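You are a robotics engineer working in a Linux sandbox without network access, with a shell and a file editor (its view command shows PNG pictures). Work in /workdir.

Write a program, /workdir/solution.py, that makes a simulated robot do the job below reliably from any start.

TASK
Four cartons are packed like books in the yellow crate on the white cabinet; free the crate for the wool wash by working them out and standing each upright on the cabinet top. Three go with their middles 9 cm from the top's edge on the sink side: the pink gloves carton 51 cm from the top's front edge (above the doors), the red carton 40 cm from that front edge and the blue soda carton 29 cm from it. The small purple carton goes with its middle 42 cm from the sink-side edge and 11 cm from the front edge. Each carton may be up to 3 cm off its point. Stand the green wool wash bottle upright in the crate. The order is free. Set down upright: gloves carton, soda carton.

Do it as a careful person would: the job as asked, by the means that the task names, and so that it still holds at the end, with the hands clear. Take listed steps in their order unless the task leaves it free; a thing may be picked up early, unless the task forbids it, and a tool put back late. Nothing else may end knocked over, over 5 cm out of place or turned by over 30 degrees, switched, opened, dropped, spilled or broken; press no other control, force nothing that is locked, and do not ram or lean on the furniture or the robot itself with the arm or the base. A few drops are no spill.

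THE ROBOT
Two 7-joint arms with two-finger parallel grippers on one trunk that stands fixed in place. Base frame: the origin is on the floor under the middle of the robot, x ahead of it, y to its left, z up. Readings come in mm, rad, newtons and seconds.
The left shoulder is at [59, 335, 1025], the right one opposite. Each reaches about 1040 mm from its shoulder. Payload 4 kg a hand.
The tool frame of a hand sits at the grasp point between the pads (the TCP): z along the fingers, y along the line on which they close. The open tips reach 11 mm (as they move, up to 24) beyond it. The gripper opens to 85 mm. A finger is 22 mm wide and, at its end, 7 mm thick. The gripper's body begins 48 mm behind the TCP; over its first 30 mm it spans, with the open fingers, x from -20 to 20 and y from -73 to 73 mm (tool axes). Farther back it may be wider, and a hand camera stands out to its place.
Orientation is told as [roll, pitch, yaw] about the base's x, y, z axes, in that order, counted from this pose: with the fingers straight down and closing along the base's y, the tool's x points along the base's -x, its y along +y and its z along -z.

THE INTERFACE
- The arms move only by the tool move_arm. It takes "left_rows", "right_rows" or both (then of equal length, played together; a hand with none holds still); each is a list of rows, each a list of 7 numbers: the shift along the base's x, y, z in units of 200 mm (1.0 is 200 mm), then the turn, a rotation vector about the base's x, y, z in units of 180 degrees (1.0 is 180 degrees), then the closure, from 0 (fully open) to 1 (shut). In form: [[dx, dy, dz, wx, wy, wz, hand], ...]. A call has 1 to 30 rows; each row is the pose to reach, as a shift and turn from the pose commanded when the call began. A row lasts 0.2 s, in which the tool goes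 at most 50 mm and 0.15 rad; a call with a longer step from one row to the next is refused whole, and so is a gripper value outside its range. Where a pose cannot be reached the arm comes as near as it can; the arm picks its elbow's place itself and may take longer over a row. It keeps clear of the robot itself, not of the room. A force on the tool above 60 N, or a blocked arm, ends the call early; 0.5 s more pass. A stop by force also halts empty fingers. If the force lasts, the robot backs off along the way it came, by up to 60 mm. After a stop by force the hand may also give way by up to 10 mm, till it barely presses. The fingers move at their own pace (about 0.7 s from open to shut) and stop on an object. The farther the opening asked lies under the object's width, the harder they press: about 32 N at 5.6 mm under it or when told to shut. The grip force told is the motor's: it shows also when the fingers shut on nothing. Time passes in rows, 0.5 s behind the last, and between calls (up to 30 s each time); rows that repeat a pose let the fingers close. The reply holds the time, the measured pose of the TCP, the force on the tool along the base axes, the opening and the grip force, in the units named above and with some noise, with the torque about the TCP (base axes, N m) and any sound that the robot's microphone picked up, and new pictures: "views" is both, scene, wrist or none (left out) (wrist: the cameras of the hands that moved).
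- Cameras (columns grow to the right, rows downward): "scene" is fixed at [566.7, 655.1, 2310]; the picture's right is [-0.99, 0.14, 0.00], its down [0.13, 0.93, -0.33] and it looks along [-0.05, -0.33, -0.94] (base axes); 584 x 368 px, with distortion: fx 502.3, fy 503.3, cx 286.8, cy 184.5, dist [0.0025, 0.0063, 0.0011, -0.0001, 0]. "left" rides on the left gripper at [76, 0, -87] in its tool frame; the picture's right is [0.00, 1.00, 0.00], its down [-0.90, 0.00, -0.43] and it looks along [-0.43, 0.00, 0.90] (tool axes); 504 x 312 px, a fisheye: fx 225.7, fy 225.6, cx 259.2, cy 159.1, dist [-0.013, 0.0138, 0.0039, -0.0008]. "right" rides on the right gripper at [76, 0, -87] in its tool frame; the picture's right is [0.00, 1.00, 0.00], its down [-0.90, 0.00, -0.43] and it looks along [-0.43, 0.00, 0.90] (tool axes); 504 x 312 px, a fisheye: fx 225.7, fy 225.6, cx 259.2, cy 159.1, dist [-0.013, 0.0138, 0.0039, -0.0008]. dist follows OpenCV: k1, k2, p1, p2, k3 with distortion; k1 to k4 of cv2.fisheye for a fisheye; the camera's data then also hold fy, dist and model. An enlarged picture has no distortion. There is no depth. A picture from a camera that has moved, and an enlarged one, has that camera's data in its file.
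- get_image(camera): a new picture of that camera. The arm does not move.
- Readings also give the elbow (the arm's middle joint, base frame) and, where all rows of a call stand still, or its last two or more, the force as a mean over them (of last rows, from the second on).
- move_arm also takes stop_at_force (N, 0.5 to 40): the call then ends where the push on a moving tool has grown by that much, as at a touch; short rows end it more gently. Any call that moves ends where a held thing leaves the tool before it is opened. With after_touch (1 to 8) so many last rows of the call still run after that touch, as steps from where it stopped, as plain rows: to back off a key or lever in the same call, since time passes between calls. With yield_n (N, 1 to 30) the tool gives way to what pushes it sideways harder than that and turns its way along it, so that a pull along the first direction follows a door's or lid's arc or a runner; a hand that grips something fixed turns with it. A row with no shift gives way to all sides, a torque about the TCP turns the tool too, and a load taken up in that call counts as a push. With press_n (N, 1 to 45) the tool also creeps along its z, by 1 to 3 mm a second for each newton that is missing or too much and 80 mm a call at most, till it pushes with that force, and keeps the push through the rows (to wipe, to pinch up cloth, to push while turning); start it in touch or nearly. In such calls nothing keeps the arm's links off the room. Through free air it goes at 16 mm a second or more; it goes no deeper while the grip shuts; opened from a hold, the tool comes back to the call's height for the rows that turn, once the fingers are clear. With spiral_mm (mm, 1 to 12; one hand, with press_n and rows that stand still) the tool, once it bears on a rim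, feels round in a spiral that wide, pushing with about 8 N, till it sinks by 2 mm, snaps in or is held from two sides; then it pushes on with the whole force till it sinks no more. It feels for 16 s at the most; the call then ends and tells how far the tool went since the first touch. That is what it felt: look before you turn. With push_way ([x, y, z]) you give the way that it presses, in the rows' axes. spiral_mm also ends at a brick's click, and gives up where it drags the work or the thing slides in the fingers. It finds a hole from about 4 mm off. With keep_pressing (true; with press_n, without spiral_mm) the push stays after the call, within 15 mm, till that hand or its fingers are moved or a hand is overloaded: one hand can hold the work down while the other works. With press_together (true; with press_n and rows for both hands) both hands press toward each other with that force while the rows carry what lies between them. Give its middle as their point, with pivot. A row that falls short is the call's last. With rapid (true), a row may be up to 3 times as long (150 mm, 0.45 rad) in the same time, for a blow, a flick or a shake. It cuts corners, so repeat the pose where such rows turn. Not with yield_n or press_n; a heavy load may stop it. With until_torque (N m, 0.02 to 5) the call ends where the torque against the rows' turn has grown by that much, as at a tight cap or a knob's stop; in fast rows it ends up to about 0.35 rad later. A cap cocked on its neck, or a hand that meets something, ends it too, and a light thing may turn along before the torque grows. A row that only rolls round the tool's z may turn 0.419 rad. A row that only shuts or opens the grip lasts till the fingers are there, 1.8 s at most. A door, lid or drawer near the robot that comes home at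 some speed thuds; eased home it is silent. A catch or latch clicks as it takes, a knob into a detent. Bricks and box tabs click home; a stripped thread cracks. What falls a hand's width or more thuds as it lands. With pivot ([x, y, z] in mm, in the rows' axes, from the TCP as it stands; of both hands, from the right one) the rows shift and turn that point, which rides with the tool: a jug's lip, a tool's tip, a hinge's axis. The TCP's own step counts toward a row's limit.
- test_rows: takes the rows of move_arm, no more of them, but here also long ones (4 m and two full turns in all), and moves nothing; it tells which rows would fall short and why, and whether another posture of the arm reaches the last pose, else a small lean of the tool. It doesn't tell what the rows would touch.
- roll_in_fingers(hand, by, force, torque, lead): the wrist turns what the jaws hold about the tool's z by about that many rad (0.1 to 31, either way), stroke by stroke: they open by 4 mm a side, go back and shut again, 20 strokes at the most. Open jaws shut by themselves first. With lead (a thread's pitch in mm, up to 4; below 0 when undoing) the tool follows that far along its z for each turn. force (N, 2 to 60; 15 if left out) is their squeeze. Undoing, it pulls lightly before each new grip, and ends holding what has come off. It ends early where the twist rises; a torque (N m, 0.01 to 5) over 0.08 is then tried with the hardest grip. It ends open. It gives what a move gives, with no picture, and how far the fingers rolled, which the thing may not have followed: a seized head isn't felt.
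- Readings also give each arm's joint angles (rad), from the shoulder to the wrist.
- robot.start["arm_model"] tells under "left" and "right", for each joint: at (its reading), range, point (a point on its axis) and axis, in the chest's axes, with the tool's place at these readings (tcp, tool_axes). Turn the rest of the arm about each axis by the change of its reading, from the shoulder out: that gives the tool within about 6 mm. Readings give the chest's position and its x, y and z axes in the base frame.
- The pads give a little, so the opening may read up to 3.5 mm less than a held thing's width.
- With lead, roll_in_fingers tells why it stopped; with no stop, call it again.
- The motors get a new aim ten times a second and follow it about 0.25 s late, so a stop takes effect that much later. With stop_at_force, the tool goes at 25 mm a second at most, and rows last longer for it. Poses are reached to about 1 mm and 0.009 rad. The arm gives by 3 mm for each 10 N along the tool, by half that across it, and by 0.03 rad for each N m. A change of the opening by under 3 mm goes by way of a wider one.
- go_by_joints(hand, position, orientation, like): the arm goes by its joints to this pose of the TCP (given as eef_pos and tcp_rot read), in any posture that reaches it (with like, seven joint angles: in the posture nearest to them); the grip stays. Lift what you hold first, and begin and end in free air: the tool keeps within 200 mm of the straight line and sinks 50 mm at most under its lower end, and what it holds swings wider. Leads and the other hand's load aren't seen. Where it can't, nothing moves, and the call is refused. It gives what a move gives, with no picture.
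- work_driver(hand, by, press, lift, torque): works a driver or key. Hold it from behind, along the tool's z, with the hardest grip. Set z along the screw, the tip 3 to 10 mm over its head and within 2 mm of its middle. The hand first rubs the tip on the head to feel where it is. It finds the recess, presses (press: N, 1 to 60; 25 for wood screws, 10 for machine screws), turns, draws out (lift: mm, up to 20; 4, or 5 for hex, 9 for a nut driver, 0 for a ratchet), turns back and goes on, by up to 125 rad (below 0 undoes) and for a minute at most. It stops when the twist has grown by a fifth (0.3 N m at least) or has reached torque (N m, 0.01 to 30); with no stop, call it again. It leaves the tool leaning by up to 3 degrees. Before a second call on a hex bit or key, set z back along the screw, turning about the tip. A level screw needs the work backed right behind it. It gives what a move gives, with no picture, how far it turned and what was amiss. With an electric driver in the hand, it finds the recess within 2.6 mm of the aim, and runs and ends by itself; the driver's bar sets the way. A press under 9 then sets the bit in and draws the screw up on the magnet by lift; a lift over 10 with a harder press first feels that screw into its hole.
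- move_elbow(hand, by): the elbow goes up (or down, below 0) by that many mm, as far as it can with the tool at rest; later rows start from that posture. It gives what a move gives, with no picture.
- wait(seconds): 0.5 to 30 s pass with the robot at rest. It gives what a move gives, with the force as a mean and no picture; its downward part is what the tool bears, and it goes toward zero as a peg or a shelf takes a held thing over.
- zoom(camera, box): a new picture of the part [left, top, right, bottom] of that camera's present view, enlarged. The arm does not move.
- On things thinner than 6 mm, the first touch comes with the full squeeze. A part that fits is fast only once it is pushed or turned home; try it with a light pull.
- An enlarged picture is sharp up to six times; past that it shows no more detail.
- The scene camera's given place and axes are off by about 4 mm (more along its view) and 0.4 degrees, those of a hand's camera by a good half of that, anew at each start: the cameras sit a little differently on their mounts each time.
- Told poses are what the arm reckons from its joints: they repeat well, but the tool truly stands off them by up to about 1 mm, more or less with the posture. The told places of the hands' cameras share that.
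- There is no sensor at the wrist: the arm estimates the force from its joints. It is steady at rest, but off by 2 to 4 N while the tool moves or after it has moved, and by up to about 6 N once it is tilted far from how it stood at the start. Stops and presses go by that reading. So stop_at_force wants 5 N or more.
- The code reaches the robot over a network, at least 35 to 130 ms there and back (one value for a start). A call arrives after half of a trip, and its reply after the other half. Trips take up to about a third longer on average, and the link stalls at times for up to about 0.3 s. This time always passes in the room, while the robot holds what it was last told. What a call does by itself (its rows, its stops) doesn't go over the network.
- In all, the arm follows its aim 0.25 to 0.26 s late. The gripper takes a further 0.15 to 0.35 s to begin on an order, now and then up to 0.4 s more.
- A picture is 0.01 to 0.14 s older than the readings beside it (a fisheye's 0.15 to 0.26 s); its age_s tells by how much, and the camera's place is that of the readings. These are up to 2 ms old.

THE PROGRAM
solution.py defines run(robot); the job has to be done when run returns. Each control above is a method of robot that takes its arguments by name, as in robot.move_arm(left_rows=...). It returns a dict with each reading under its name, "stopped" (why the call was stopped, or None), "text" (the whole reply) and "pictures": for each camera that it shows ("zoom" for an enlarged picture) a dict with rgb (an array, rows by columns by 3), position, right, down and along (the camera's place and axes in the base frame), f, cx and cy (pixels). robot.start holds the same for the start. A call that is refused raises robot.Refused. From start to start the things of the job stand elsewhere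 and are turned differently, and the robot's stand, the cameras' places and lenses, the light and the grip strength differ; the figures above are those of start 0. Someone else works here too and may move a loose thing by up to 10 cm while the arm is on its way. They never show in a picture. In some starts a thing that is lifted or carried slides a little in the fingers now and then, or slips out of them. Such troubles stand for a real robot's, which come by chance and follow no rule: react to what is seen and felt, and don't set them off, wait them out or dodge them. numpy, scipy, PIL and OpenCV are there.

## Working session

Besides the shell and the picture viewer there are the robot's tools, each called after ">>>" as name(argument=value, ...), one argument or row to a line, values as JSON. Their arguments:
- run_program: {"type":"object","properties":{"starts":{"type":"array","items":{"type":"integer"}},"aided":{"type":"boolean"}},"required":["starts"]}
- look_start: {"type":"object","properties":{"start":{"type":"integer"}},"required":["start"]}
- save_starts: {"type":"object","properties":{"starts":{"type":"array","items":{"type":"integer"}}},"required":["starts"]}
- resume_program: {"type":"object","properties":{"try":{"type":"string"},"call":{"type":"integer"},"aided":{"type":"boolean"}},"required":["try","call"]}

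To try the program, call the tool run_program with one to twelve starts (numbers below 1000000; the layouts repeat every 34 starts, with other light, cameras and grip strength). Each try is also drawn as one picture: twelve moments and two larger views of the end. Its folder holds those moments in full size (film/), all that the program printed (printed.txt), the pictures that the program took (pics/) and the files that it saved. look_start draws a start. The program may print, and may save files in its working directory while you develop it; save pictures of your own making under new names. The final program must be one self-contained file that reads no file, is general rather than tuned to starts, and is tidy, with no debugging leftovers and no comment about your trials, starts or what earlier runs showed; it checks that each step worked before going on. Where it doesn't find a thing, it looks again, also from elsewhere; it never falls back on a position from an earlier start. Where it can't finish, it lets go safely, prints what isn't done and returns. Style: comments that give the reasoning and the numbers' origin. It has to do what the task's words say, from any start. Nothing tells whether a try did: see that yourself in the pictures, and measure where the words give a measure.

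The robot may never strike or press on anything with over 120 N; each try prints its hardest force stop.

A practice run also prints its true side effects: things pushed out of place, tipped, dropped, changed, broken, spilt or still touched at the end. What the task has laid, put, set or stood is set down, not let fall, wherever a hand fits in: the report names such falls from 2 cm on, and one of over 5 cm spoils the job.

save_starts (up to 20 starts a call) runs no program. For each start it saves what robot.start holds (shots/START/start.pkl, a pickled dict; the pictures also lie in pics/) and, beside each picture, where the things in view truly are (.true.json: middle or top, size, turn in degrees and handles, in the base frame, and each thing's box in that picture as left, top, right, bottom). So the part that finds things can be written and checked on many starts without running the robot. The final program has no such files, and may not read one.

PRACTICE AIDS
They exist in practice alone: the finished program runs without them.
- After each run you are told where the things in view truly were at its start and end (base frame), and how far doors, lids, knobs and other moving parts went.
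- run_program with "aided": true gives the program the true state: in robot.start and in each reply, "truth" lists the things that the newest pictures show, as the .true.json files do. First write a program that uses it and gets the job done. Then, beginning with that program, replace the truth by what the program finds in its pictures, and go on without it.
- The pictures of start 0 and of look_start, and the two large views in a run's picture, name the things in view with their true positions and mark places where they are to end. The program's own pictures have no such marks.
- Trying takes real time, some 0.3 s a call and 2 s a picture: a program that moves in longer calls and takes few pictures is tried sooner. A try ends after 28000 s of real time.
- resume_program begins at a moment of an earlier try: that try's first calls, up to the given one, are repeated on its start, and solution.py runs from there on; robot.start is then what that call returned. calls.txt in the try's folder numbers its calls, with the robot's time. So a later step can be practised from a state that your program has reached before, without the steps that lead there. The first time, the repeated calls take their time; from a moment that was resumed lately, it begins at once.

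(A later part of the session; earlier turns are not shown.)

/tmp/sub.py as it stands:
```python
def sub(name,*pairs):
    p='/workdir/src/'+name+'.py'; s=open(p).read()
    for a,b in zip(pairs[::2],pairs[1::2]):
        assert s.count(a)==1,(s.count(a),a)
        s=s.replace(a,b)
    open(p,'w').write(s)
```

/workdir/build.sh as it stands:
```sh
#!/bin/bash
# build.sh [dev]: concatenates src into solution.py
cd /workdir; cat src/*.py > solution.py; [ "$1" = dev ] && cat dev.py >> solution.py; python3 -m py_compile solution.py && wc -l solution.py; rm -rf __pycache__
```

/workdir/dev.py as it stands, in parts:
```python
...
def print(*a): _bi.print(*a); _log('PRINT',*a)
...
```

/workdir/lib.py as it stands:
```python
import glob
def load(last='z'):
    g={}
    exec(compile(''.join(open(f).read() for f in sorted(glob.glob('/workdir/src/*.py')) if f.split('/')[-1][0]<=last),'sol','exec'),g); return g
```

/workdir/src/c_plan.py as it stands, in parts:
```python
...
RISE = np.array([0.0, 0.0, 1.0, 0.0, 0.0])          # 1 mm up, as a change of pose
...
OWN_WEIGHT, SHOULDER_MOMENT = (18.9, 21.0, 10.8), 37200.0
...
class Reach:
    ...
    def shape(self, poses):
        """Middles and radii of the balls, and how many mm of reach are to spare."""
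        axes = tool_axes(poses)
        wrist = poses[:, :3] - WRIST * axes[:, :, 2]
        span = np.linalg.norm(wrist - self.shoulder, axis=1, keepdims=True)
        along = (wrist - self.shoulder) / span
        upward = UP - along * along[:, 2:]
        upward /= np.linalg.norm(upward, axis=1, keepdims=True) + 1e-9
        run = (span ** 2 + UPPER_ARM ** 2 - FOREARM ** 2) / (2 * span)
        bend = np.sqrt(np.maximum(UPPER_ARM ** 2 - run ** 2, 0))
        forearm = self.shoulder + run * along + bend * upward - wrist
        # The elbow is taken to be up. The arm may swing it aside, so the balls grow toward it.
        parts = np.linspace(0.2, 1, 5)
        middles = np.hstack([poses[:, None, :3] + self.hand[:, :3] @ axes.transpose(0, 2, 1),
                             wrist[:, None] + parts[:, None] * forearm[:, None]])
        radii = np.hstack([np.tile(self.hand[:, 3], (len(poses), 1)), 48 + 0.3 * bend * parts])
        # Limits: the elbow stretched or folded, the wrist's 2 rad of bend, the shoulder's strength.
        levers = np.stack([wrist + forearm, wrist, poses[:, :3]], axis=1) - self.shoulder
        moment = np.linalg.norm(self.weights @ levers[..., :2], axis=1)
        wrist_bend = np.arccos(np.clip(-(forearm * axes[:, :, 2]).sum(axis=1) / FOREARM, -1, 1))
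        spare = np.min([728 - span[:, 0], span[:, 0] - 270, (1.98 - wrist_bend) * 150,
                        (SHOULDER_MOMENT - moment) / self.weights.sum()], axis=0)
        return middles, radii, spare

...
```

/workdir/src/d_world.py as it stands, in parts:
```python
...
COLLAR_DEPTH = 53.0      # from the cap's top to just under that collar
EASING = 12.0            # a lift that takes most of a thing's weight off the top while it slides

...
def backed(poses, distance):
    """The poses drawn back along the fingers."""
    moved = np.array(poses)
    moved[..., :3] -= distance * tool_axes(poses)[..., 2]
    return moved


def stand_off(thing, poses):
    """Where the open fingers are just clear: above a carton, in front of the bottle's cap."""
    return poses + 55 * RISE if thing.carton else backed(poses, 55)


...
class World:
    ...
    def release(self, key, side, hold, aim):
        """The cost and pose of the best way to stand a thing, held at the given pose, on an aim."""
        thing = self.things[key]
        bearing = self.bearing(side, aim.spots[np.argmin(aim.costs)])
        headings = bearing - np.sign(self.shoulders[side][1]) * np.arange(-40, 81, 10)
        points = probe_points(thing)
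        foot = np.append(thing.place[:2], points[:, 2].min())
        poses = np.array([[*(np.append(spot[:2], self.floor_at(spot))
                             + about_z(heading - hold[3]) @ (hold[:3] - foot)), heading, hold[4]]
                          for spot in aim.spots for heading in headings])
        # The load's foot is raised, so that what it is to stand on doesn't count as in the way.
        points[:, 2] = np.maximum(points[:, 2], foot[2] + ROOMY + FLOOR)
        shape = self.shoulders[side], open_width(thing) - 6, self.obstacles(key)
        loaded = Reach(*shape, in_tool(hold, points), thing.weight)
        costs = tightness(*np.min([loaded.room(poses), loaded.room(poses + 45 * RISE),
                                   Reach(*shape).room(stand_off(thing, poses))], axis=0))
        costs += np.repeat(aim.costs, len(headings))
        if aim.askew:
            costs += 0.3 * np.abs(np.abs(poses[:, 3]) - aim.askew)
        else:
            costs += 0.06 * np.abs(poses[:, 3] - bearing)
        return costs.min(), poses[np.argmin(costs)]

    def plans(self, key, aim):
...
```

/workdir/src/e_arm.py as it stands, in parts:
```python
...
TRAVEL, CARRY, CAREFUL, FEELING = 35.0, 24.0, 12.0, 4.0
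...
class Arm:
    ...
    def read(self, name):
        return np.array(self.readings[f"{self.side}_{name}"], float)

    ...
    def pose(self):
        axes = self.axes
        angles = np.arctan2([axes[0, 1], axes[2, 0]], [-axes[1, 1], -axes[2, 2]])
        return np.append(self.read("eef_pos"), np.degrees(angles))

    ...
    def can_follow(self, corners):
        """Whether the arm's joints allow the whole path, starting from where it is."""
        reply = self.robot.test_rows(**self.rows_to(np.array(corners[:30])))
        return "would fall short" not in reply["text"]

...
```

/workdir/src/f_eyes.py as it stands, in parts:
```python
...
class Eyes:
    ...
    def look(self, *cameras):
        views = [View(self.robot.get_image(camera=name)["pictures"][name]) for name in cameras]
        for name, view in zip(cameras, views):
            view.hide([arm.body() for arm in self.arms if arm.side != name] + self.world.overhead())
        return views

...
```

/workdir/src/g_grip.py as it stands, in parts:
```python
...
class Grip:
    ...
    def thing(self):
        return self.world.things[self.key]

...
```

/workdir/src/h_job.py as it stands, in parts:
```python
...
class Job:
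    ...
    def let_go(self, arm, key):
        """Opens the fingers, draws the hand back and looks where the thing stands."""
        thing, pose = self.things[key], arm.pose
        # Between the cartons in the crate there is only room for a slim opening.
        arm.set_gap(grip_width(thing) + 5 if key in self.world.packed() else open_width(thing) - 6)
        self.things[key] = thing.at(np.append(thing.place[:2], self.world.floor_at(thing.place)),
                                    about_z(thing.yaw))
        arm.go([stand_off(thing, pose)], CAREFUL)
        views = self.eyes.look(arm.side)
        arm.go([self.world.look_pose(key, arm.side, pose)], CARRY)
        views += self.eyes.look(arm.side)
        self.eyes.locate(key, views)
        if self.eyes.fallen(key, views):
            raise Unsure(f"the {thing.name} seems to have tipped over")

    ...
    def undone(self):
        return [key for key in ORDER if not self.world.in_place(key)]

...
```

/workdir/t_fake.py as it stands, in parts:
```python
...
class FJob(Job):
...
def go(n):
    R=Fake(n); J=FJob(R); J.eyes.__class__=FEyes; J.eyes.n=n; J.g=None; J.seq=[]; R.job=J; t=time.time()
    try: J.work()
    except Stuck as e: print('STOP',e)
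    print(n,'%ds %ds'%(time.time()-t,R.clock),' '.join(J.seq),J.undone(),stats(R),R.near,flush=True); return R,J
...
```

```bash
cd /workdir && grep -c "no clear way to move" runs/0{15,16,18,20,21,22,23,24,26}_*/printed.txt | grep -v ":0"; grep -H "met something" runs/0{15,16,18,20,21,22,23,24,26}_*/printed.txt; grep -H "did not close" runs/0{15,16,18,20,21,22,23,24,26}_*/printed.txt | cut -c1-100;  grep -h "bottle/let_go\|bottle/set_down" runs/024_*/log.txt | cut -c1-150 | head -50
```

```text
runs/015_start140/printed.txt:3
runs/023_start245/printed.txt:18
runs/018_start233/printed.txt:Trouble: the fingers met something on the way to the blue soda carton.
runs/020_start33/printed.txt:Trouble: the fingers met something on the way to the blue soda carton.
runs/018_start209/printed.txt:Trouble: the fingers did not close on the purple carton as expected.
runs/018_start209/printed.txt:Trouble: the fingers did not close on the purple carton as expected.
runs/018_start209/printed.txt:Trouble: the fingers did not close on the purple carton as expected.
runs/018_start209/printed.txt:Trouble: the fingers did not close on the purple carton as expected.
runs/018_start209/printed.txt:Trouble: the fingers did not close on the purple carton as expected.
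runs/022_start251/printed.txt:Trouble: the fingers did not close on the pink gloves carton as expect
runs/022_start251/printed.txt:Trouble: the fingers did not close on the pink gloves carton as expect
runs/022_start251/printed.txt:Trouble: the fingers did not close on the pink gloves carton as expect
runs/022_start251/printed.txt:Trouble: the fingers did not close on the pink gloves carton as expect
 62.4 #33 bottle/set_down r 14 [ 772    8 1120] 37/60 F [-4  0 -7] g 48.8 30.1 q [ 0.1  0.6 -0.4  1.3 -0.2  0.2  0.5] 3 (right hand): the force on the
 64.3 #34 bottle/let_go r 1 [ 772    8 1118] 37/60 F [-4  1  0] g 72.3 0.0 q [ 0.1  0.6 -0.4  1.3 -0.2  0.2  0.5]  
 66.1 #35 bottle/let_go r 6 [ 734  -21 1146] 37/60 F [-4  0  1] g 72.3 0.2 q [ 0.   0.5 -0.5  1.4 -0.3  0.2  0.6]  
 67.7 #37 bottle/let_go r 5 [ 678  -62 1207] 37/60 F [-5  0  0] g 72.3 0.2 q [-0.2  0.3 -0.6  1.5 -0.3  0.4  0.6]  
251.8 #153 bottle/set_down r 5 [ 405  -81 1163] 26/61 F [-4 -1 -7] g 48.0 23.2 q [ 0.2 -0.4 -0.5  2.2  0.3  0.2 -0.5]  
254.9 #154 bottle/set_down r 14 [ 405  -81 1124] 26/60 F [-5  0 -8] g 48.0 22.6 q [-0.  -0.3 -0.6  2.3  0.3  0.1 -0.6] 3 (right hand): the force on th
256.2 #155 bottle/let_go r 1 [ 405  -81 1124] 26/60 F [-4 -4  1] g 72.0 0.0 q [-0.  -0.3 -0.6  2.3  0.3  0.1 -0.6]  
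257.9 #156 bottle/let_go r 6 [ 362 -102 1151] 26/60 F [-3  0  0] g 72.0 0.1 q [ 0.3 -0.5 -0.4  2.3  0.3  0.3 -0.5]  
260.4 #158 bottle/let_go r 5 [ 299 -131 1210] 25/60 F [-4  1  2] g 72.0 0.1 q [ 0.4 -0.7 -0.3  2.2  0.2  0.6 -0.4]  
334.6 #205 bottle/set_down r 5 [ 406  -78 1163] 26/60 F [  1  -1 -10] g 48.8 20.1 q [-0.1 -0.4 -0.6  2.2 -0.4  0.2  0.2]  
337.8 #206 bottle/set_down r 14 [ 406  -77 1122] 26/60 F [-1 -2 -5] g 48.8 20.3 q [-0.1 -0.3 -0.7  2.3 -0.4  0.1  0.2] 3 (right hand): the force on th
339.7 #207 bottle/let_go r 1 [ 406  -78 1121] 26/60 F [ 0 -1  0] g 72.7 0.1 q [-0.1 -0.3 -0.7  2.3 -0.4  0.   0.2]  
341.5 #208 bottle/let_go r 6 [ 362  -98 1150] 26/60 F [ 1 -2  0] g 72.7 0.1 q [ 0.  -0.5 -0.5  2.3 -0.4  0.3  0.2]  
343.1 #210 bottle/let_go r 5 [ 300 -129 1209] 26/60 F [ 1 -2 -1] g 72.7 0.1 q [ 0.1 -0.8 -0.3  2.2 -0.4  0.6  0.2]  
274.2 #158 bottle/set_down r 5 [ 392 -131 1161] 72/65 F [  0   0 -10] g 48.8 22.7 q [ 1.4 -0.6  1.2  2.2 -0.7  0.7  1.6]  
277.3 #159 bottle/set_down r 14 [ 393 -132 1124] 71/65 F [ 0 -1 -9] g 48.4 22.8 q [ 1.6 -0.6  1.3  2.2 -0.7  0.6  1.7] 2 (right hand): the force on th
278.8 #160 bottle/let_go r 1 [ 393 -132 1125] 71/65 F [ 0 -1  0] g 72.9 0.0 q [ 1.6 -0.6  1.3  2.2 -0.7  0.6  1.7]  
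280.6 #161 bottle/let_go r 6 [ 377 -179 1147] 71/65 F [0 0 0] g 72.5 0.1 q [ 1.3 -0.6  1.2  2.2 -0.6  0.8  1.6]  
282.5 #163 bottle/let_go r 5 [ 355 -247 1202] 72/65 F [ 1  1 -1] g 72.9 0.1 q [ 1.1 -0.7  1.1  2.  -0.5  1.1  1.4]  
223.2 #137 bottle/set_down r 5 [ 483  -99 1163] 29/60 F [-1  1 -9] g 49.2 19.0 q [ 1.  -0.2  0.4  2.2  0.8  0.2 -0.8]  
226.4 #138 bottle/set_down r 14 [ 483  -99 1124] 29/61 F [ 0  0 -6] g 49.2 19.5 q [ 0.4 -0.1 -0.1  2.3  0.9 -0.1 -0.9] 3 (right hand): the force on th
227.8 #139 bottle/let_go r 1 [ 483  -99 1124] 29/61 F [-1  1  1] g 72.0 0.2 q [ 0.4 -0.1 -0.1  2.3  0.9 -0.1 -0.9]  
229.6 #140 bottle/let_go r 6 [ 441 -122 1151] 29/61 F [-1  1 -1] g 72.0 0.0 q [ 0.9 -0.3  0.3  2.3  0.9  0.2 -0.8]  
231.3 #142 bottle/let_go r 5 [ 380 -157 1210] 29/61 F [-1  0  0] g 72.0 0.1 q [ 1.1 -0.6  0.2  2.2  0.7  0.6 -0.7]  
278.6 #162 bottle/set_down r 5 [ 431   -3 1163] 42/60 F [ 0  2 -5] g 48.5 17.3 q [ 1.2 -0.2  0.4  2.1  0.6  0.2 -0.6]  
281.8 #163 bottle/set_down r 14 [ 432   -3 1123] 42/60 F [ 0  2 -2] g 48.0 17.5 q [ 0.6 -0.1 -0.1  2.2  0.8 -0.1 -0.8] 3 (right hand): the force on th
284.0 #164 bottle/let_go r 1 [ 431   -2 1122] 42/60 F [1 4 4] g 72.5 0.0 q [ 0.5 -0.1 -0.1  2.2  0.8 -0.1 -0.7]  
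285.8 #165 bottle/let_go r 6 [ 396  -35 1150] 42/60 F [1 2 4] g 72.5 0.1 q [ 1.  -0.3  0.2  2.3  0.8  0.1 -0.7]  
287.5 #167 bottle/let_go r 5 [ 345  -82 1211] 42/60 F [2 2 3] g 72.5 0.0 q [ 1.2 -0.5  0.2  2.2  0.7  0.5 -0.6]  
258.6 #159 bottle/set_down l 5 [ 452  -25 1162] -42/60 F [  3  -2 -10] g 48.8 31.3 q [ 0.8 -0.1  0.1  2.1  0.   0.1  0. ]  
261.9 #160 bottle/set_down l 14 [ 452  -26 1122] -42/60 F [ 4 -2 -6] g 48.8 31.7 q [ 1.1 -0.   0.4  2.2  0.1 -0.1 -0. ] 3 (left hand): the force on th
263.2 #161 bottle/let_go l 1 [ 452  -25 1123] -42/60 F [ 4 -2  0] g 72.8 0.3 q [ 1.1 -0.   0.4  2.2  0.1 -0.1 -0.1]  
265.0 #162 bottle/let_go l 6 [ 417    7 1150] -43/60 F [ 2 -1 -2] g 72.8 0.0 q [ 0.7 -0.2  0.   2.2 -0.2  0.1  0.2]  
266.6 #164 bottle/let_go l 5 [ 366   53 1209] -42/60 F [ 4 -3 -3] g 72.8 0.0 q [ 0.6 -0.4 -0.   2.1 -0.1  0.4  0.1]  
306.4 #194 bottle/set_down r 5 [ 436  -25 1162] 40/60 F [-2  0 -7] g 48.2 32.8 q [ 0.8 -0.2  0.1  2.2  0.   0.1  0. ]  
309.5 #195 bottle/set_down r 14 [ 436  -25 1123] 40/60 F [ 0  1 -5] g 48.2 32.7 q [ 0.9 -0.1  0.2  2.2  0.  -0.   0. ] 3 (right hand): the force on th
310.7 #196 bottle/let_go r 1 [ 436  -25 1124] 40/60 F [1 2 2] g 72.0 0.1 q [ 0.9 -0.1  0.2  2.3  0.  -0.   0. ]  
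312.4 #197 bottle/let_go r 6 [ 400  -56 1150] 40/60 F [-2  3  2] g 72.0 0.1 q [ 0.8 -0.3  0.1  2.3  0.   0.1  0. ]  
314.1 #199 bottle/let_go r 5 [ 346 -101 1211] 40/60 F [-1  3 -1] g 72.0 0.1 q [ 0.7 -0.5  0.1  2.2  0.   0.5  0. ]  
211.2 #132 bottle/set_down r 5 [ 438  -28 1163] 39/60 F [ 2  0 -9] g 48.0 34.6 q [ 0.6 -0.2 -0.   2.1 -0.2  0.1  0.2]  
214.5 #133 bottle/set_down r 14 [ 437  -28 1124] 39/61 F [ 2  0 -6] g 48.0 34.1 q [ 0.8 -0.1  0.2  2.3 -0.2 -0.   0.2] 3 (right hand): the force on th
215.8 #134 bottle/let_go r 1 [ 438  -27 1124] 39/61 F [2 0 0] g 72.8 0.1 q [ 0.8 -0.1  0.2  2.3 -0.2 -0.   0.2]  
217.6 #135 bottle/let_go r 6 [ 399  -59 1150] 39/61 F [3 1 0] g 72.8 0.1 q [ 0.7 -0.3  0.   2.3 -0.2  0.1  0.2]  
219.3 #137 bottle/let_go r 5 [ 346 -103 1210] 39/61 F [1 0 0] g 72.8 0.0 q [ 0.6 -0.5 -0.   2.2 -0.2  0.4  0.2]  
221.1 #138 bottle/set_down r 5 [ 436  -23 1162] 40/60 F [ 1 -1 -9] g 48.3 34.1 q [ 0.3 -0.2 -0.3  2.1 -0.8  0.2  0.8]  
224.3 #139 bottle/set_down r 14 [ 435  -23 1124] 40/60 F [ 0  1 -9] g 48.3 33.7 q [ 1.2 -0.2  0.5  2.3 -1.1 -0.1  1.2] 3 (right hand): the force on th
225.6 #140 bottle/let_go r 1 [ 436  -23 1124] 40/60 F [0 1 1] g 72.0 0.0 q [ 1.2 -0.2  0.5  2.3 -1.1 -0.1  1.2]  
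227.5 #141 bottle/let_go r 6 [ 398  -55 1151] 40/60 F [-1  1  1] g 72.0 0.1 q [ 0.3 -0.3 -0.3  2.3 -1.   0.2  1. ]  
230.0 #143 bottle/let_go r 5 [ 346  -98 1210] 40/60 F [-1  1  1] g 72.0 0.0 q [ 0.1 -0.6 -0.2  2.2 -0.8  0.6  0.8]  
264.8 #159 bottle/set_down r 5 [ 433   -6 1164] 41/61 F [-1  1 -6] g 48.0 35.1 q [ 0.9 -0.2  0.2  2.1  0.2  0.1 -0.2]  
```

```bash
cd /workdir && cat t_fake.py; cat t_ends.py
```

```text
"""Kinematic stand-in for the robot: runs the Job's planning and motion offline with true places."""
import lib,sys,time,pickle; G=lib.load('h'); globals().update(G)
import data,kin0
from t_survey import true_pose
np.set_printoptions(precision=1,suppress=True,linewidth=220)
class Fake:
    class Refused(Exception): pass
    def __init__(s,n):
        s.start=pickle.load(open(f'shots/{n}/start.pkl','rb')); s.k={h:kin0.Arm(s.start['arm_model'][h],np.array(s.start['chest position'])) for h in('left','right')}
        s.q={h:np.array(s.start[h+'_joint angles']) for h in s.k}; s.gap={h:85. for h in s.k}; s.hist=[]; s.near=(999,); s.dev=[]; s.clock=0; s.job=None
    def reply(s):
        r={'stopped':None,'text':'','clock':s.clock}
        for h in s.k:
            p,R,P,_=s.k[h].fk(s.q[h]); r.update({h+'_eef_pos':p,h+'_tcp_rot':Rotation.from_matrix(R@ZERO_AXES).as_euler('xyz'),h+'_joint angles':s.q[h],h+'_elbow':P[3],h+'_finger_gap':s.gap[h]+(4.6 if s.gap[h] in(35.4,) else 8 if s.gap[h] in (47,40) else 0),h+'_gripper_force':10,h+'_wrist_force':np.zeros(3)})
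        return r
    def sim(s,h,rows):
        k=s.k[h]; q=s.q[h]; p0,R0,_,_=k.fk(q); last=np.zeros(6); out=[]
        for row in np.array(rows):
            a,b=Rotation.from_rotvec(last[3:]*np.pi),Rotation.from_rotvec(row[3:6]*np.pi); d=(b*a.inv()).as_rotvec(); n=int(max(np.linalg.norm(row[:3]-last[:3])*200/20,np.linalg.norm(d)/0.08))+1
            for f in np.arange(1,n+1)/n:
                p=p0+200*(last[:3]+(row[:3]-last[:3])*f); R=(Rotation.from_rotvec(d*f)*a).as_matrix()@R0; q=k.ik(q,p,R,it=2)
            if np.linalg.norm(k.fk(q)[0]-p)>1: q=k.ik(q,p,R,it=25)
            out.append((q,np.linalg.norm(k.fk(q)[0]-p))); last=row[:6]
        return out
    def check(s,h,Q):
        P=np.array([s.k[h].fk(q)[2] for q in Q]); pts=np.vstack([np.linspace(P[:,1],P[:,3],6).reshape(-1,3),np.linspace(P[:,3],P[:,5],8).reshape(-1,3)])
        for o in s.job.world.obstacles(): s.near=min(s.near,(int(o.distance(pts).min()-48),o.name[:7],h[0],s.job.seq[-1] if s.job.seq else ''))
    def test_rows(s,**kw):
        h='left' if 'left_rows' in kw else 'right'; return {'text':'would fall short' if max(e for q,e in s.sim(h,kw[h+'_rows']))>5 else 'ok'}
    def move_arm(s,**kw):
        h='left' if 'left_rows' in kw else 'right'; rows=kw[h+'_rows']
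        st='stop_at_force' in kw and s.job.g
        if st: rows=[r for r in rows if r[2]*200>-s.job.g.height-1] or [[0]*6+[rows[0][6]]]
        o=s.sim(h,rows); s.q[h]=o[-1][0]; s.gap[h]=round(85*(1-rows[-1][6]),1); s.hist+=[(h,q) for q,e in o]; s.check(h,[q for q,e in o]); s.clock+=0.2*len(rows)+0.6; return dict(s.reply(),stopped='touch' if st else None)
    def go_by_joints(s,hand,position,orientation,like):
        q0=s.q[hand]; s.q[hand]=s.k[hand].ik(np.array(like,float),np.array(position),Rotation.from_euler('xyz',orientation).as_matrix()@ZERO_AXES,it=20); P=np.array([s.k[hand].fk(q)[0] for q in np.linspace(q0,s.q[hand],15)]); s.dev.append((np.linalg.norm(P-np.linspace(P[0],P[-1],15),axis=1).max(),min(P[0,2],P[-1,2])-P[:,2].min())); s.clock+=3; return s.reply()
class FEyes(Eyes):
    def look(s,*c): return []
    def locate(s,*a,**k): pass
    def notice_moves(s,*a,**k): pass
    def gone(s,*a): return False
    fallen=gone
    def find_packed(s,*a,**k): return True
    def find_room(s,v):
        s.world.set_top(np.append(data.corner(s.n),TOP),np.eye(3))
        for k,t in data.layout(s.n).items(): p,y=true_pose(k,t); s.things[k]=s.things[k].at(p,about_z(wrap(y,180)))
        return True
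G['Imprint']=lambda *a:None
class FJob(Job):
    def move(s,key,aim): s.seq.append(key[:3]); return Job.move(s,key,aim)
    def grasp(s,arm,key,*a): s.seq[-1]+=arm.side[0].upper(); s.g=None; s.g=Job.grasp(s,arm,key,*a); return s.g
    def let_go(s,*a): s.g=None; return Job.let_go(s,*a)
def stats(R):
    o=[]
    for h in R.k:
        Q=np.array([q for hh,q in R.hist if hh==h][17:]); sw=[]
        for q in Q:
            _,_,P,_=R.k[h].fk(q); a=P[5]-P[1]; a/=np.linalg.norm(a); u=UP-a*a[2]; u/=np.linalg.norm(u); e=P[3]-P[1]; 
            if P[5][0]>330: sw.append(np.degrees(np.arctan2(e@np.cross(u,a)*(1 if h=='left' else -1),e@u)))
        o.append('%s q%.1f %s'%(h[0],abs(Q[:,[0,2,4,6]]).max(),np.round([min(sw),max(sw)]) if sw else ''))
    return ' '.join(o)
def go(n):
    R=Fake(n); J=FJob(R); J.eyes.__class__=FEyes; J.eyes.n=n; J.g=None; J.seq=[]; R.job=J; t=time.time()
    try: J.work()
    except Stuck as e: print('STOP',e)
    print(n,'%ds %ds'%(time.time()-t,R.clock),' '.join(J.seq),J.undone(),stats(R),R.near,flush=True); return R,J
if __name__=='__main__':
    if len(sys.argv)>2: exec(sys.argv[2],G)
    for n in eval(sys.argv[1]): go(n)
import t_fake,sys; from t_fake import *
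G=t_fake.G; old=G['Grip'].haul; out=[]
def haul(s,route):
    if len(route)<2: return old(s,route)
    z0=s.arm.pose[2]-s.height; d=np.linalg.norm(np.diff(route[:,:2],axis=0),axis=1)
    out.append('%s t%d '%(s.key[:3],route[0,4])+'%d'%(route[0,2]-z0)+''.join(' -%d- %d'%(a,z-z0) for a,z in zip(d,route[1:,2])))
    return old(s,route)
G['Grip'].haul=haul
for n in eval(sys.argv[1]):
    out.clear(); go(n); print('    '+' | '.join(out))
```

```bash
cd /workdir && rm -rf /tmp/src_026 && cp -r src /tmp/src_026 && cat > t_wrist.py <<'E'
import t_fake,sys,io,contextlib; from t_fake import *
out=[]
og,ol=FJob.grasp,FJob.let_go
def grasp(s,arm,key,*a):
    g=og(s,arm,key,*a); s.n0=len(arm.robot.hist); s.p0=arm.pose; s.q0=arm.read('joint angles')[5]; return g
def let_go(s,arm,key):
    if key=='bottle':
        Q=np.array([q for h,q in arm.robot.hist[s.n0:] if h==arm.side])
        out.append('%s %d/%d q6 %.2f -> %d q6 %.2f min %.2f'%(arm.side[0],s.p0[3],s.p0[4],s.q0,arm.pose[3],Q[-1,5],abs(Q[:,5]).min()))
    return ol(s,arm,key)
FJob.grasp,FJob.let_go=grasp,let_go
for n in eval(sys.argv[1]):
    out.clear(); b=io.StringIO()
    with contextlib.redirect_stdout(b): R,J=go(n)
    print(n,'%ds'%R.clock,J.undone() or '',b.getvalue().count('Trouble') or '',R.near[0],' | '.join(out),flush=True)
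E
(python3 t_wrist.py "range(0,34,2)" > /tmp/w0a.txt &  python3 t_wrist.py "range(1,34,2)" > /tmp/w0b.txt; wait); sort -n /tmp/w0a.txt /tmp/w0b.txt
```

```text
0 197s   87 r 18/60 q6 0.29 -> 41 q6 -0.03 min 0.00
1 191s   103 r 22/60 q6 0.20 -> 40 q6 -0.03 min 0.01
2 201s   102 r 27/60 q6 0.25 -> 41 q6 -0.04 min 0.01
3 195s   102 r 20/59 q6 0.20 -> 36 q6 -0.01 min 0.01
4 192s   90 r 17/65 q6 0.12 -> 17 q6 -0.03 min 0.00
5 192s   104 r 24/60 q6 0.12 -> 37 q6 -0.04 min 0.01
6 214s   102 r 19/60 q6 0.12 -> 36 q6 0.29 min 0.14 | r 34/60 q6 0.32 -> 25 q6 0.39 min 0.34
7 195s   52 l 0/55 q6 0.79 -> -42 q6 0.14 min 0.14
8 185s   102 r 18/60 q6 0.21 -> 31 q6 -0.03 min 0.01
9 188s   102 r 23/59 q6 0.12 -> 39 q6 -0.02 min 0.00
10 198s   67 l 9/70 q6 0.52 -> -33 q6 -0.41 min 0.00
11 196s   79 r 28/75 q6 0.10 -> 1 q6 -0.97 min 0.01
12 188s   102 r 55/60 q6 0.83 -> 25 q6 0.08 min 0.08
13 185s   102 r 27/60 q6 0.03 -> 39 q6 -0.02 min 0.01
14 199s   73 l 2/45 q6 0.93 -> -41 q6 0.47 min 0.47
15 192s   82 r 31/70 q6 0.27 -> -3 q6 0.05 min 0.02
16 196s   57 r 57/85 q6 0.69 -> 72 q6 1.32 min 0.39
17 191s   102 r 21/59 q6 0.22 -> 33 q6 0.00 min 0.00
18 187s   102 r 17/60 q6 0.22 -> 32 q6 -0.03 min 0.00
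19 194s   70 l -2/60 q6 0.36 -> -36 q6 -0.01 min 0.01
20 188s   102 r 17/59 q6 0.25 -> 28 q6 -0.02 min 0.00
21 197s   33 l -17/60 q6 0.44 -> -47 q6 -0.04 min 0.01
22 201s   56 l 6/60 q6 0.68 -> -42 q6 0.04 min 0.02
23 190s   52 r 16/65 q6 0.16 -> 0 q6 1.27 min 0.10
24 191s   90 r 20/59 q6 0.17 -> 37 q6 -0.02 min 0.00
25 187s   103 r 23/60 q6 0.13 -> 39 q6 -0.02 min 0.01
26 194s   102 r 23/65 q6 0.17 -> 33 q6 -0.23 min 0.02
27 191s   63 r 18/60 q6 0.27 -> 38 q6 -0.07 min 0.01
28 188s   102 l -29/60 q6 0.09 -> -41 q6 -0.03 min 0.00
29 194s   102 r 23/60 q6 0.30 -> 37 q6 -0.02 min 0.00
30 192s   61 l -27/60 q6 0.31 -> -41 q6 -0.03 min 0.01
31 193s   102 r 16/55 q6 0.50 -> 37 q6 0.22 min 0.22
32 199s   42 l 28/45 q6 0.97 -> -13 q6 0.54 min 0.54
33 193s   62 r 27/60 q6 0.45 -> 6 q6 0.20 min 0.20
```

```bash
cd /workdir && python3 - <<'E'
exec(open('/tmp/sub.py').read())
sub('c_plan', '''        spare = np.min([728 - span[:, 0], span[:, 0] - 270, (1.98 - wrist_bend) * 150,
                        (SHOULDER_MOMENT - moment) / self.weights.sum()], axis=0)
''', '''        # A straight wrist has two joints in line and steers badly: allowed, but with little to spare.
        spare = np.min([728 - span[:, 0], span[:, 0] - 270, (1.98 - wrist_bend) * 150,
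                        (SHOULDER_MOMENT - moment) / self.weights.sum(), 20 + 50 * wrist_bend], axis=0)
''')
E
(python3 t_wrist.py "range(0,34,2)" > /tmp/w1a.txt &  python3 t_wrist.py "range(1,34,2)" > /tmp/w1b.txt; wait); sort -n /tmp/w1a.txt /tmp/w1b.txt
```

```text
0 198s   87 r 13/60 q6 0.30 -> 31 q6 0.26 min 0.16
1 190s   80 l -16/60 q6 0.30 -> -32 q6 0.21 min 0.18
2 201s   102 r 22/60 q6 0.26 -> 31 q6 0.38 min 0.25
3 195s   102 r 10/60 q6 0.26 -> 26 q6 0.04 min 0.04
4 192s   90 r 7/65 q6 0.18 -> 17 q6 0.76 min 0.00
5 191s   104 r 24/55 q6 0.30 -> 27 q6 0.30 min 0.30
6 214s   102 r 19/55 q6 0.30 -> 36 q6 0.43 min 0.32 | r 40/60 q6 0.41 -> 25 q6 0.31 min 0.31
7 195s   52 l 0/55 q6 0.79 -> -32 q6 0.31 min 0.31
8 185s   102 r 8/60 q6 0.26 -> 21 q6 0.29 min 0.20
9 190s   102 l -18/60 q6 0.24 -> -33 q6 0.28 min 0.23
10 198s   67 l 9/70 q6 0.52 -> -23 q6 0.42 min 0.25
11 193s   65 r 23/70 q6 0.27 -> 11 q6 -0.22 min 0.00
12 188s   102 r 55/60 q6 0.83 -> 25 q6 0.08 min 0.08
13 185s   102 r 12/60 q6 0.31 -> 29 q6 0.12 min 0.12
14 199s   73 l 2/45 q6 0.93 -> -41 q6 0.47 min 0.47
15 192s   66 r 26/65 q6 0.40 -> 6 q6 0.78 min 0.14
16 196s   57 r 57/85 q6 0.69 -> 72 q6 1.32 min 0.39
17 191s   102 r 11/60 q6 0.28 -> 23 q6 0.32 min 0.18
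18 187s   102 r 7/60 q6 0.27 -> 22 q6 0.31 min 0.20
19 194s   70 l -2/60 q6 0.36 -> -26 q6 0.36 min 0.35
20 188s   102 r 7/60 q6 0.29 -> 18 q6 0.36 min 0.25
21 195s   33 l -17/60 q6 0.44 -> -37 q6 0.32 min 0.31
22 201s   56 l 6/60 q6 0.68 -> -32 q6 0.30 min 0.29
23 190s   66 r 16/60 q6 0.34 -> 50 q6 0.22 min 0.22
24 193s   77 l -18/60 q6 0.32 -> -34 q6 0.29 min 0.27
25 190s   100 l -17/60 q6 0.24 -> -33 q6 0.00 min 0.00
26 194s   102 r 23/60 q6 0.36 -> 23 q6 0.27 min 0.19
27 191s   63 r 13/60 q6 0.28 -> 28 q6 0.48 min 0.29
28 188s   102 l -14/60 q6 0.29 -> -31 q6 0.24 min 0.23
29 193s   102 r 23/60 q6 0.30 -> 27 q6 0.18 min 0.18
30 191s   61 l -27/60 q6 0.31 -> -31 q6 0.21 min 0.20
31 193s   102 r 16/60 q6 0.31 -> 17 q6 0.82 min 0.25
32 199s   42 l 28/45 q6 0.97 -> -13 q6 0.54 min 0.54
33 193s   62 r 27/60 q6 0.45 -> 6 q6 0.20 min 0.20
```

```bash
cd /workdir && cp /tmp/src_026/c_plan.py src/c_plan.py && python3 - <<'E'
exec(open('/tmp/sub.py').read())
sub('d_world', '''        headings = bearing - np.sign(self.shoulders[side][1]) * np.arange(-40, 81, 10)
''', '''        inward = -np.sign(self.shoulders[side][1])
        headings = bearing + inward * np.arange(-40, 81, 10)
''', '''        else:
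            costs += 0.06 * np.abs(poses[:, 3] - bearing)
''', '''        else:
            # Held straight out from the shoulder, the bottle would put two wrist joints in line.
            costs += 0.06 * np.abs(poses[:, 3] - bearing + inward * (0 if thing.carton else 20))
''')
sub('h_job', '''        arm.go([stand_off(thing, pose)], CAREFUL)
        views = self.eyes.look(arm.side)
''', '''        # If the joints don't allow the usual way back, the fingers come off straight upward.
        back = stand_off(thing, pose)
        arm.go([back if arm.can_follow([back]) else pose + STAND_OFF * RISE], CAREFUL)
        views = self.eyes.look(arm.side)
''')
sub('d_world', '''    return poses + 55 * RISE if thing.carton else backed(poses, 55)
''', '''    return poses + STAND_OFF * RISE if thing.carton else backed(poses, STAND_OFF)
''', '''EASING = 12.0 ''', '''STAND_OFF = 55.0         # a little more than the deepest grip
EASING = 12.0 ''')
E
(python3 t_wrist.py "range(0,34,2)" > /tmp/w1a.txt &  python3 t_wrist.py "range(1,34,2)" > /tmp/w1b.txt; wait); sort -n /tmp/w1a.txt /tmp/w1b.txt
```

```text
0 198s   87 r 18/60 q6 0.29 -> 21 q6 0.61 min 0.18
1 191s   103 r 22/60 q6 0.20 -> 20 q6 0.63 min 0.17
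2 201s   102 r 27/60 q6 0.25 -> 21 q6 0.66 min 0.22
3 195s   102 r 20/59 q6 0.20 -> 16 q6 0.67 min 0.22
4 192s   90 r 17/65 q6 0.12 -> 17 q6 -0.03 min 0.00
5 192s   104 r 24/60 q6 0.12 -> 17 q6 0.49 min 0.14
6 214s   102 r 19/60 q6 0.12 -> 36 q6 0.29 min 0.14 | r 34/60 q6 0.32 -> 15 q6 0.72 min 0.34
7 195s   52 l 0/55 q6 0.79 -> -22 q6 0.57 min 0.57
8 185s   102 r 18/60 q6 0.21 -> 11 q6 0.67 min 0.19
9 187s   102 r 23/59 q6 0.12 -> 19 q6 0.65 min 0.14
10 198s   67 l 9/70 q6 0.52 -> -13 q6 0.48 min 0.32
11 196s   79 r 28/75 q6 0.10 -> 1 q6 -0.97 min 0.01
12 187s   102 r 55/60 q6 0.83 -> 15 q6 0.65 min 0.65
13 185s   102 r 27/60 q6 0.03 -> 19 q6 0.63 min 0.05
14 198s   59 l 22/65 q6 0.74 -> -21 q6 0.64 min 0.56
15 192s   82 r 31/70 q6 0.27 -> -3 q6 0.05 min 0.02
16 194s   102 r 52/75 q6 0.59 -> 2 q6 -0.09 min 0.00
17 191s   103 r 21/59 q6 0.22 -> 13 q6 0.84 min 0.21
18 187s   102 r 17/60 q6 0.22 -> 12 q6 0.63 min 0.21
19 194s   70 l -2/60 q6 0.36 -> -16 q6 0.63 min 0.23
20 189s   102 r 17/59 q6 0.25 -> 8 q6 0.13 min 0.13
21 198s   33 l -17/60 q6 0.44 -> -27 q6 0.56 min 0.32
22 201s   56 l 6/60 q6 0.68 -> -22 q6 0.60 min 0.52
23 190s   52 r 16/65 q6 0.16 -> 0 q6 1.27 min 0.10
24 190s   90 r 20/59 q6 0.17 -> 17 q6 0.73 min 0.19
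25 187s   103 r 23/60 q6 0.13 -> 19 q6 0.63 min 0.15
26 193s   102 r 23/70 q6 -0.01 -> 13 q6 0.69 min 0.00
27 192s   63 r 18/60 q6 0.27 -> 18 q6 0.75 min 0.20
28 189s   102 l -29/60 q6 0.09 -> -21 q6 0.61 min 0.10
29 193s   102 r 23/60 q6 0.30 -> 17 q6 0.63 min 0.23
30 192s   61 l -27/60 q6 0.31 -> -21 q6 0.62 min 0.22
31 193s   102 r 21/60 q6 0.30 -> 17 q6 0.88 min 0.24
32 199s   42 l 28/45 q6 0.97 -> 6 q6 0.74 min 0.74
33 193s   62 r 27/60 q6 0.45 -> 6 q6 0.20 min 0.20
```

```bash
cd /workdir && ./build.sh && awk 'length>100' solution.py; diff /tmp/solution_026.py solution.py
```

```text
1646 solution.py
680a681
> STAND_OFF = 55.0         # a little more than the deepest grip
723c724
<     return poses + 55 * RISE if thing.carton else backed(poses, 55)
---
>     return poses + STAND_OFF * RISE if thing.carton else backed(poses, STAND_OFF)
881c882,883
<         headings = bearing - np.sign(self.shoulders[side][1]) * np.arange(-40, 81, 10)
---
>         inward = -np.sign(self.shoulders[side][1])
>         headings = bearing + inward * np.arange(-40, 81, 10)
897c899,900
<             costs += 0.06 * np.abs(poses[:, 3] - bearing)
---
>             # Held straight out from the shoulder, the bottle would put two wrist joints in line.
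>             costs += 0.06 * np.abs(poses[:, 3] - bearing + inward * (0 if thing.carton else 20))
1568c1571,1573
<         arm.go([stand_off(thing, pose)], CAREFUL)
---
>         # If the joints don't allow the usual way back, the fingers come off straight upward.
>         back = stand_off(thing, pose)
>         arm.go([back if arm.can_follow([back]) else pose + STAND_OFF * RISE], CAREFUL)
```

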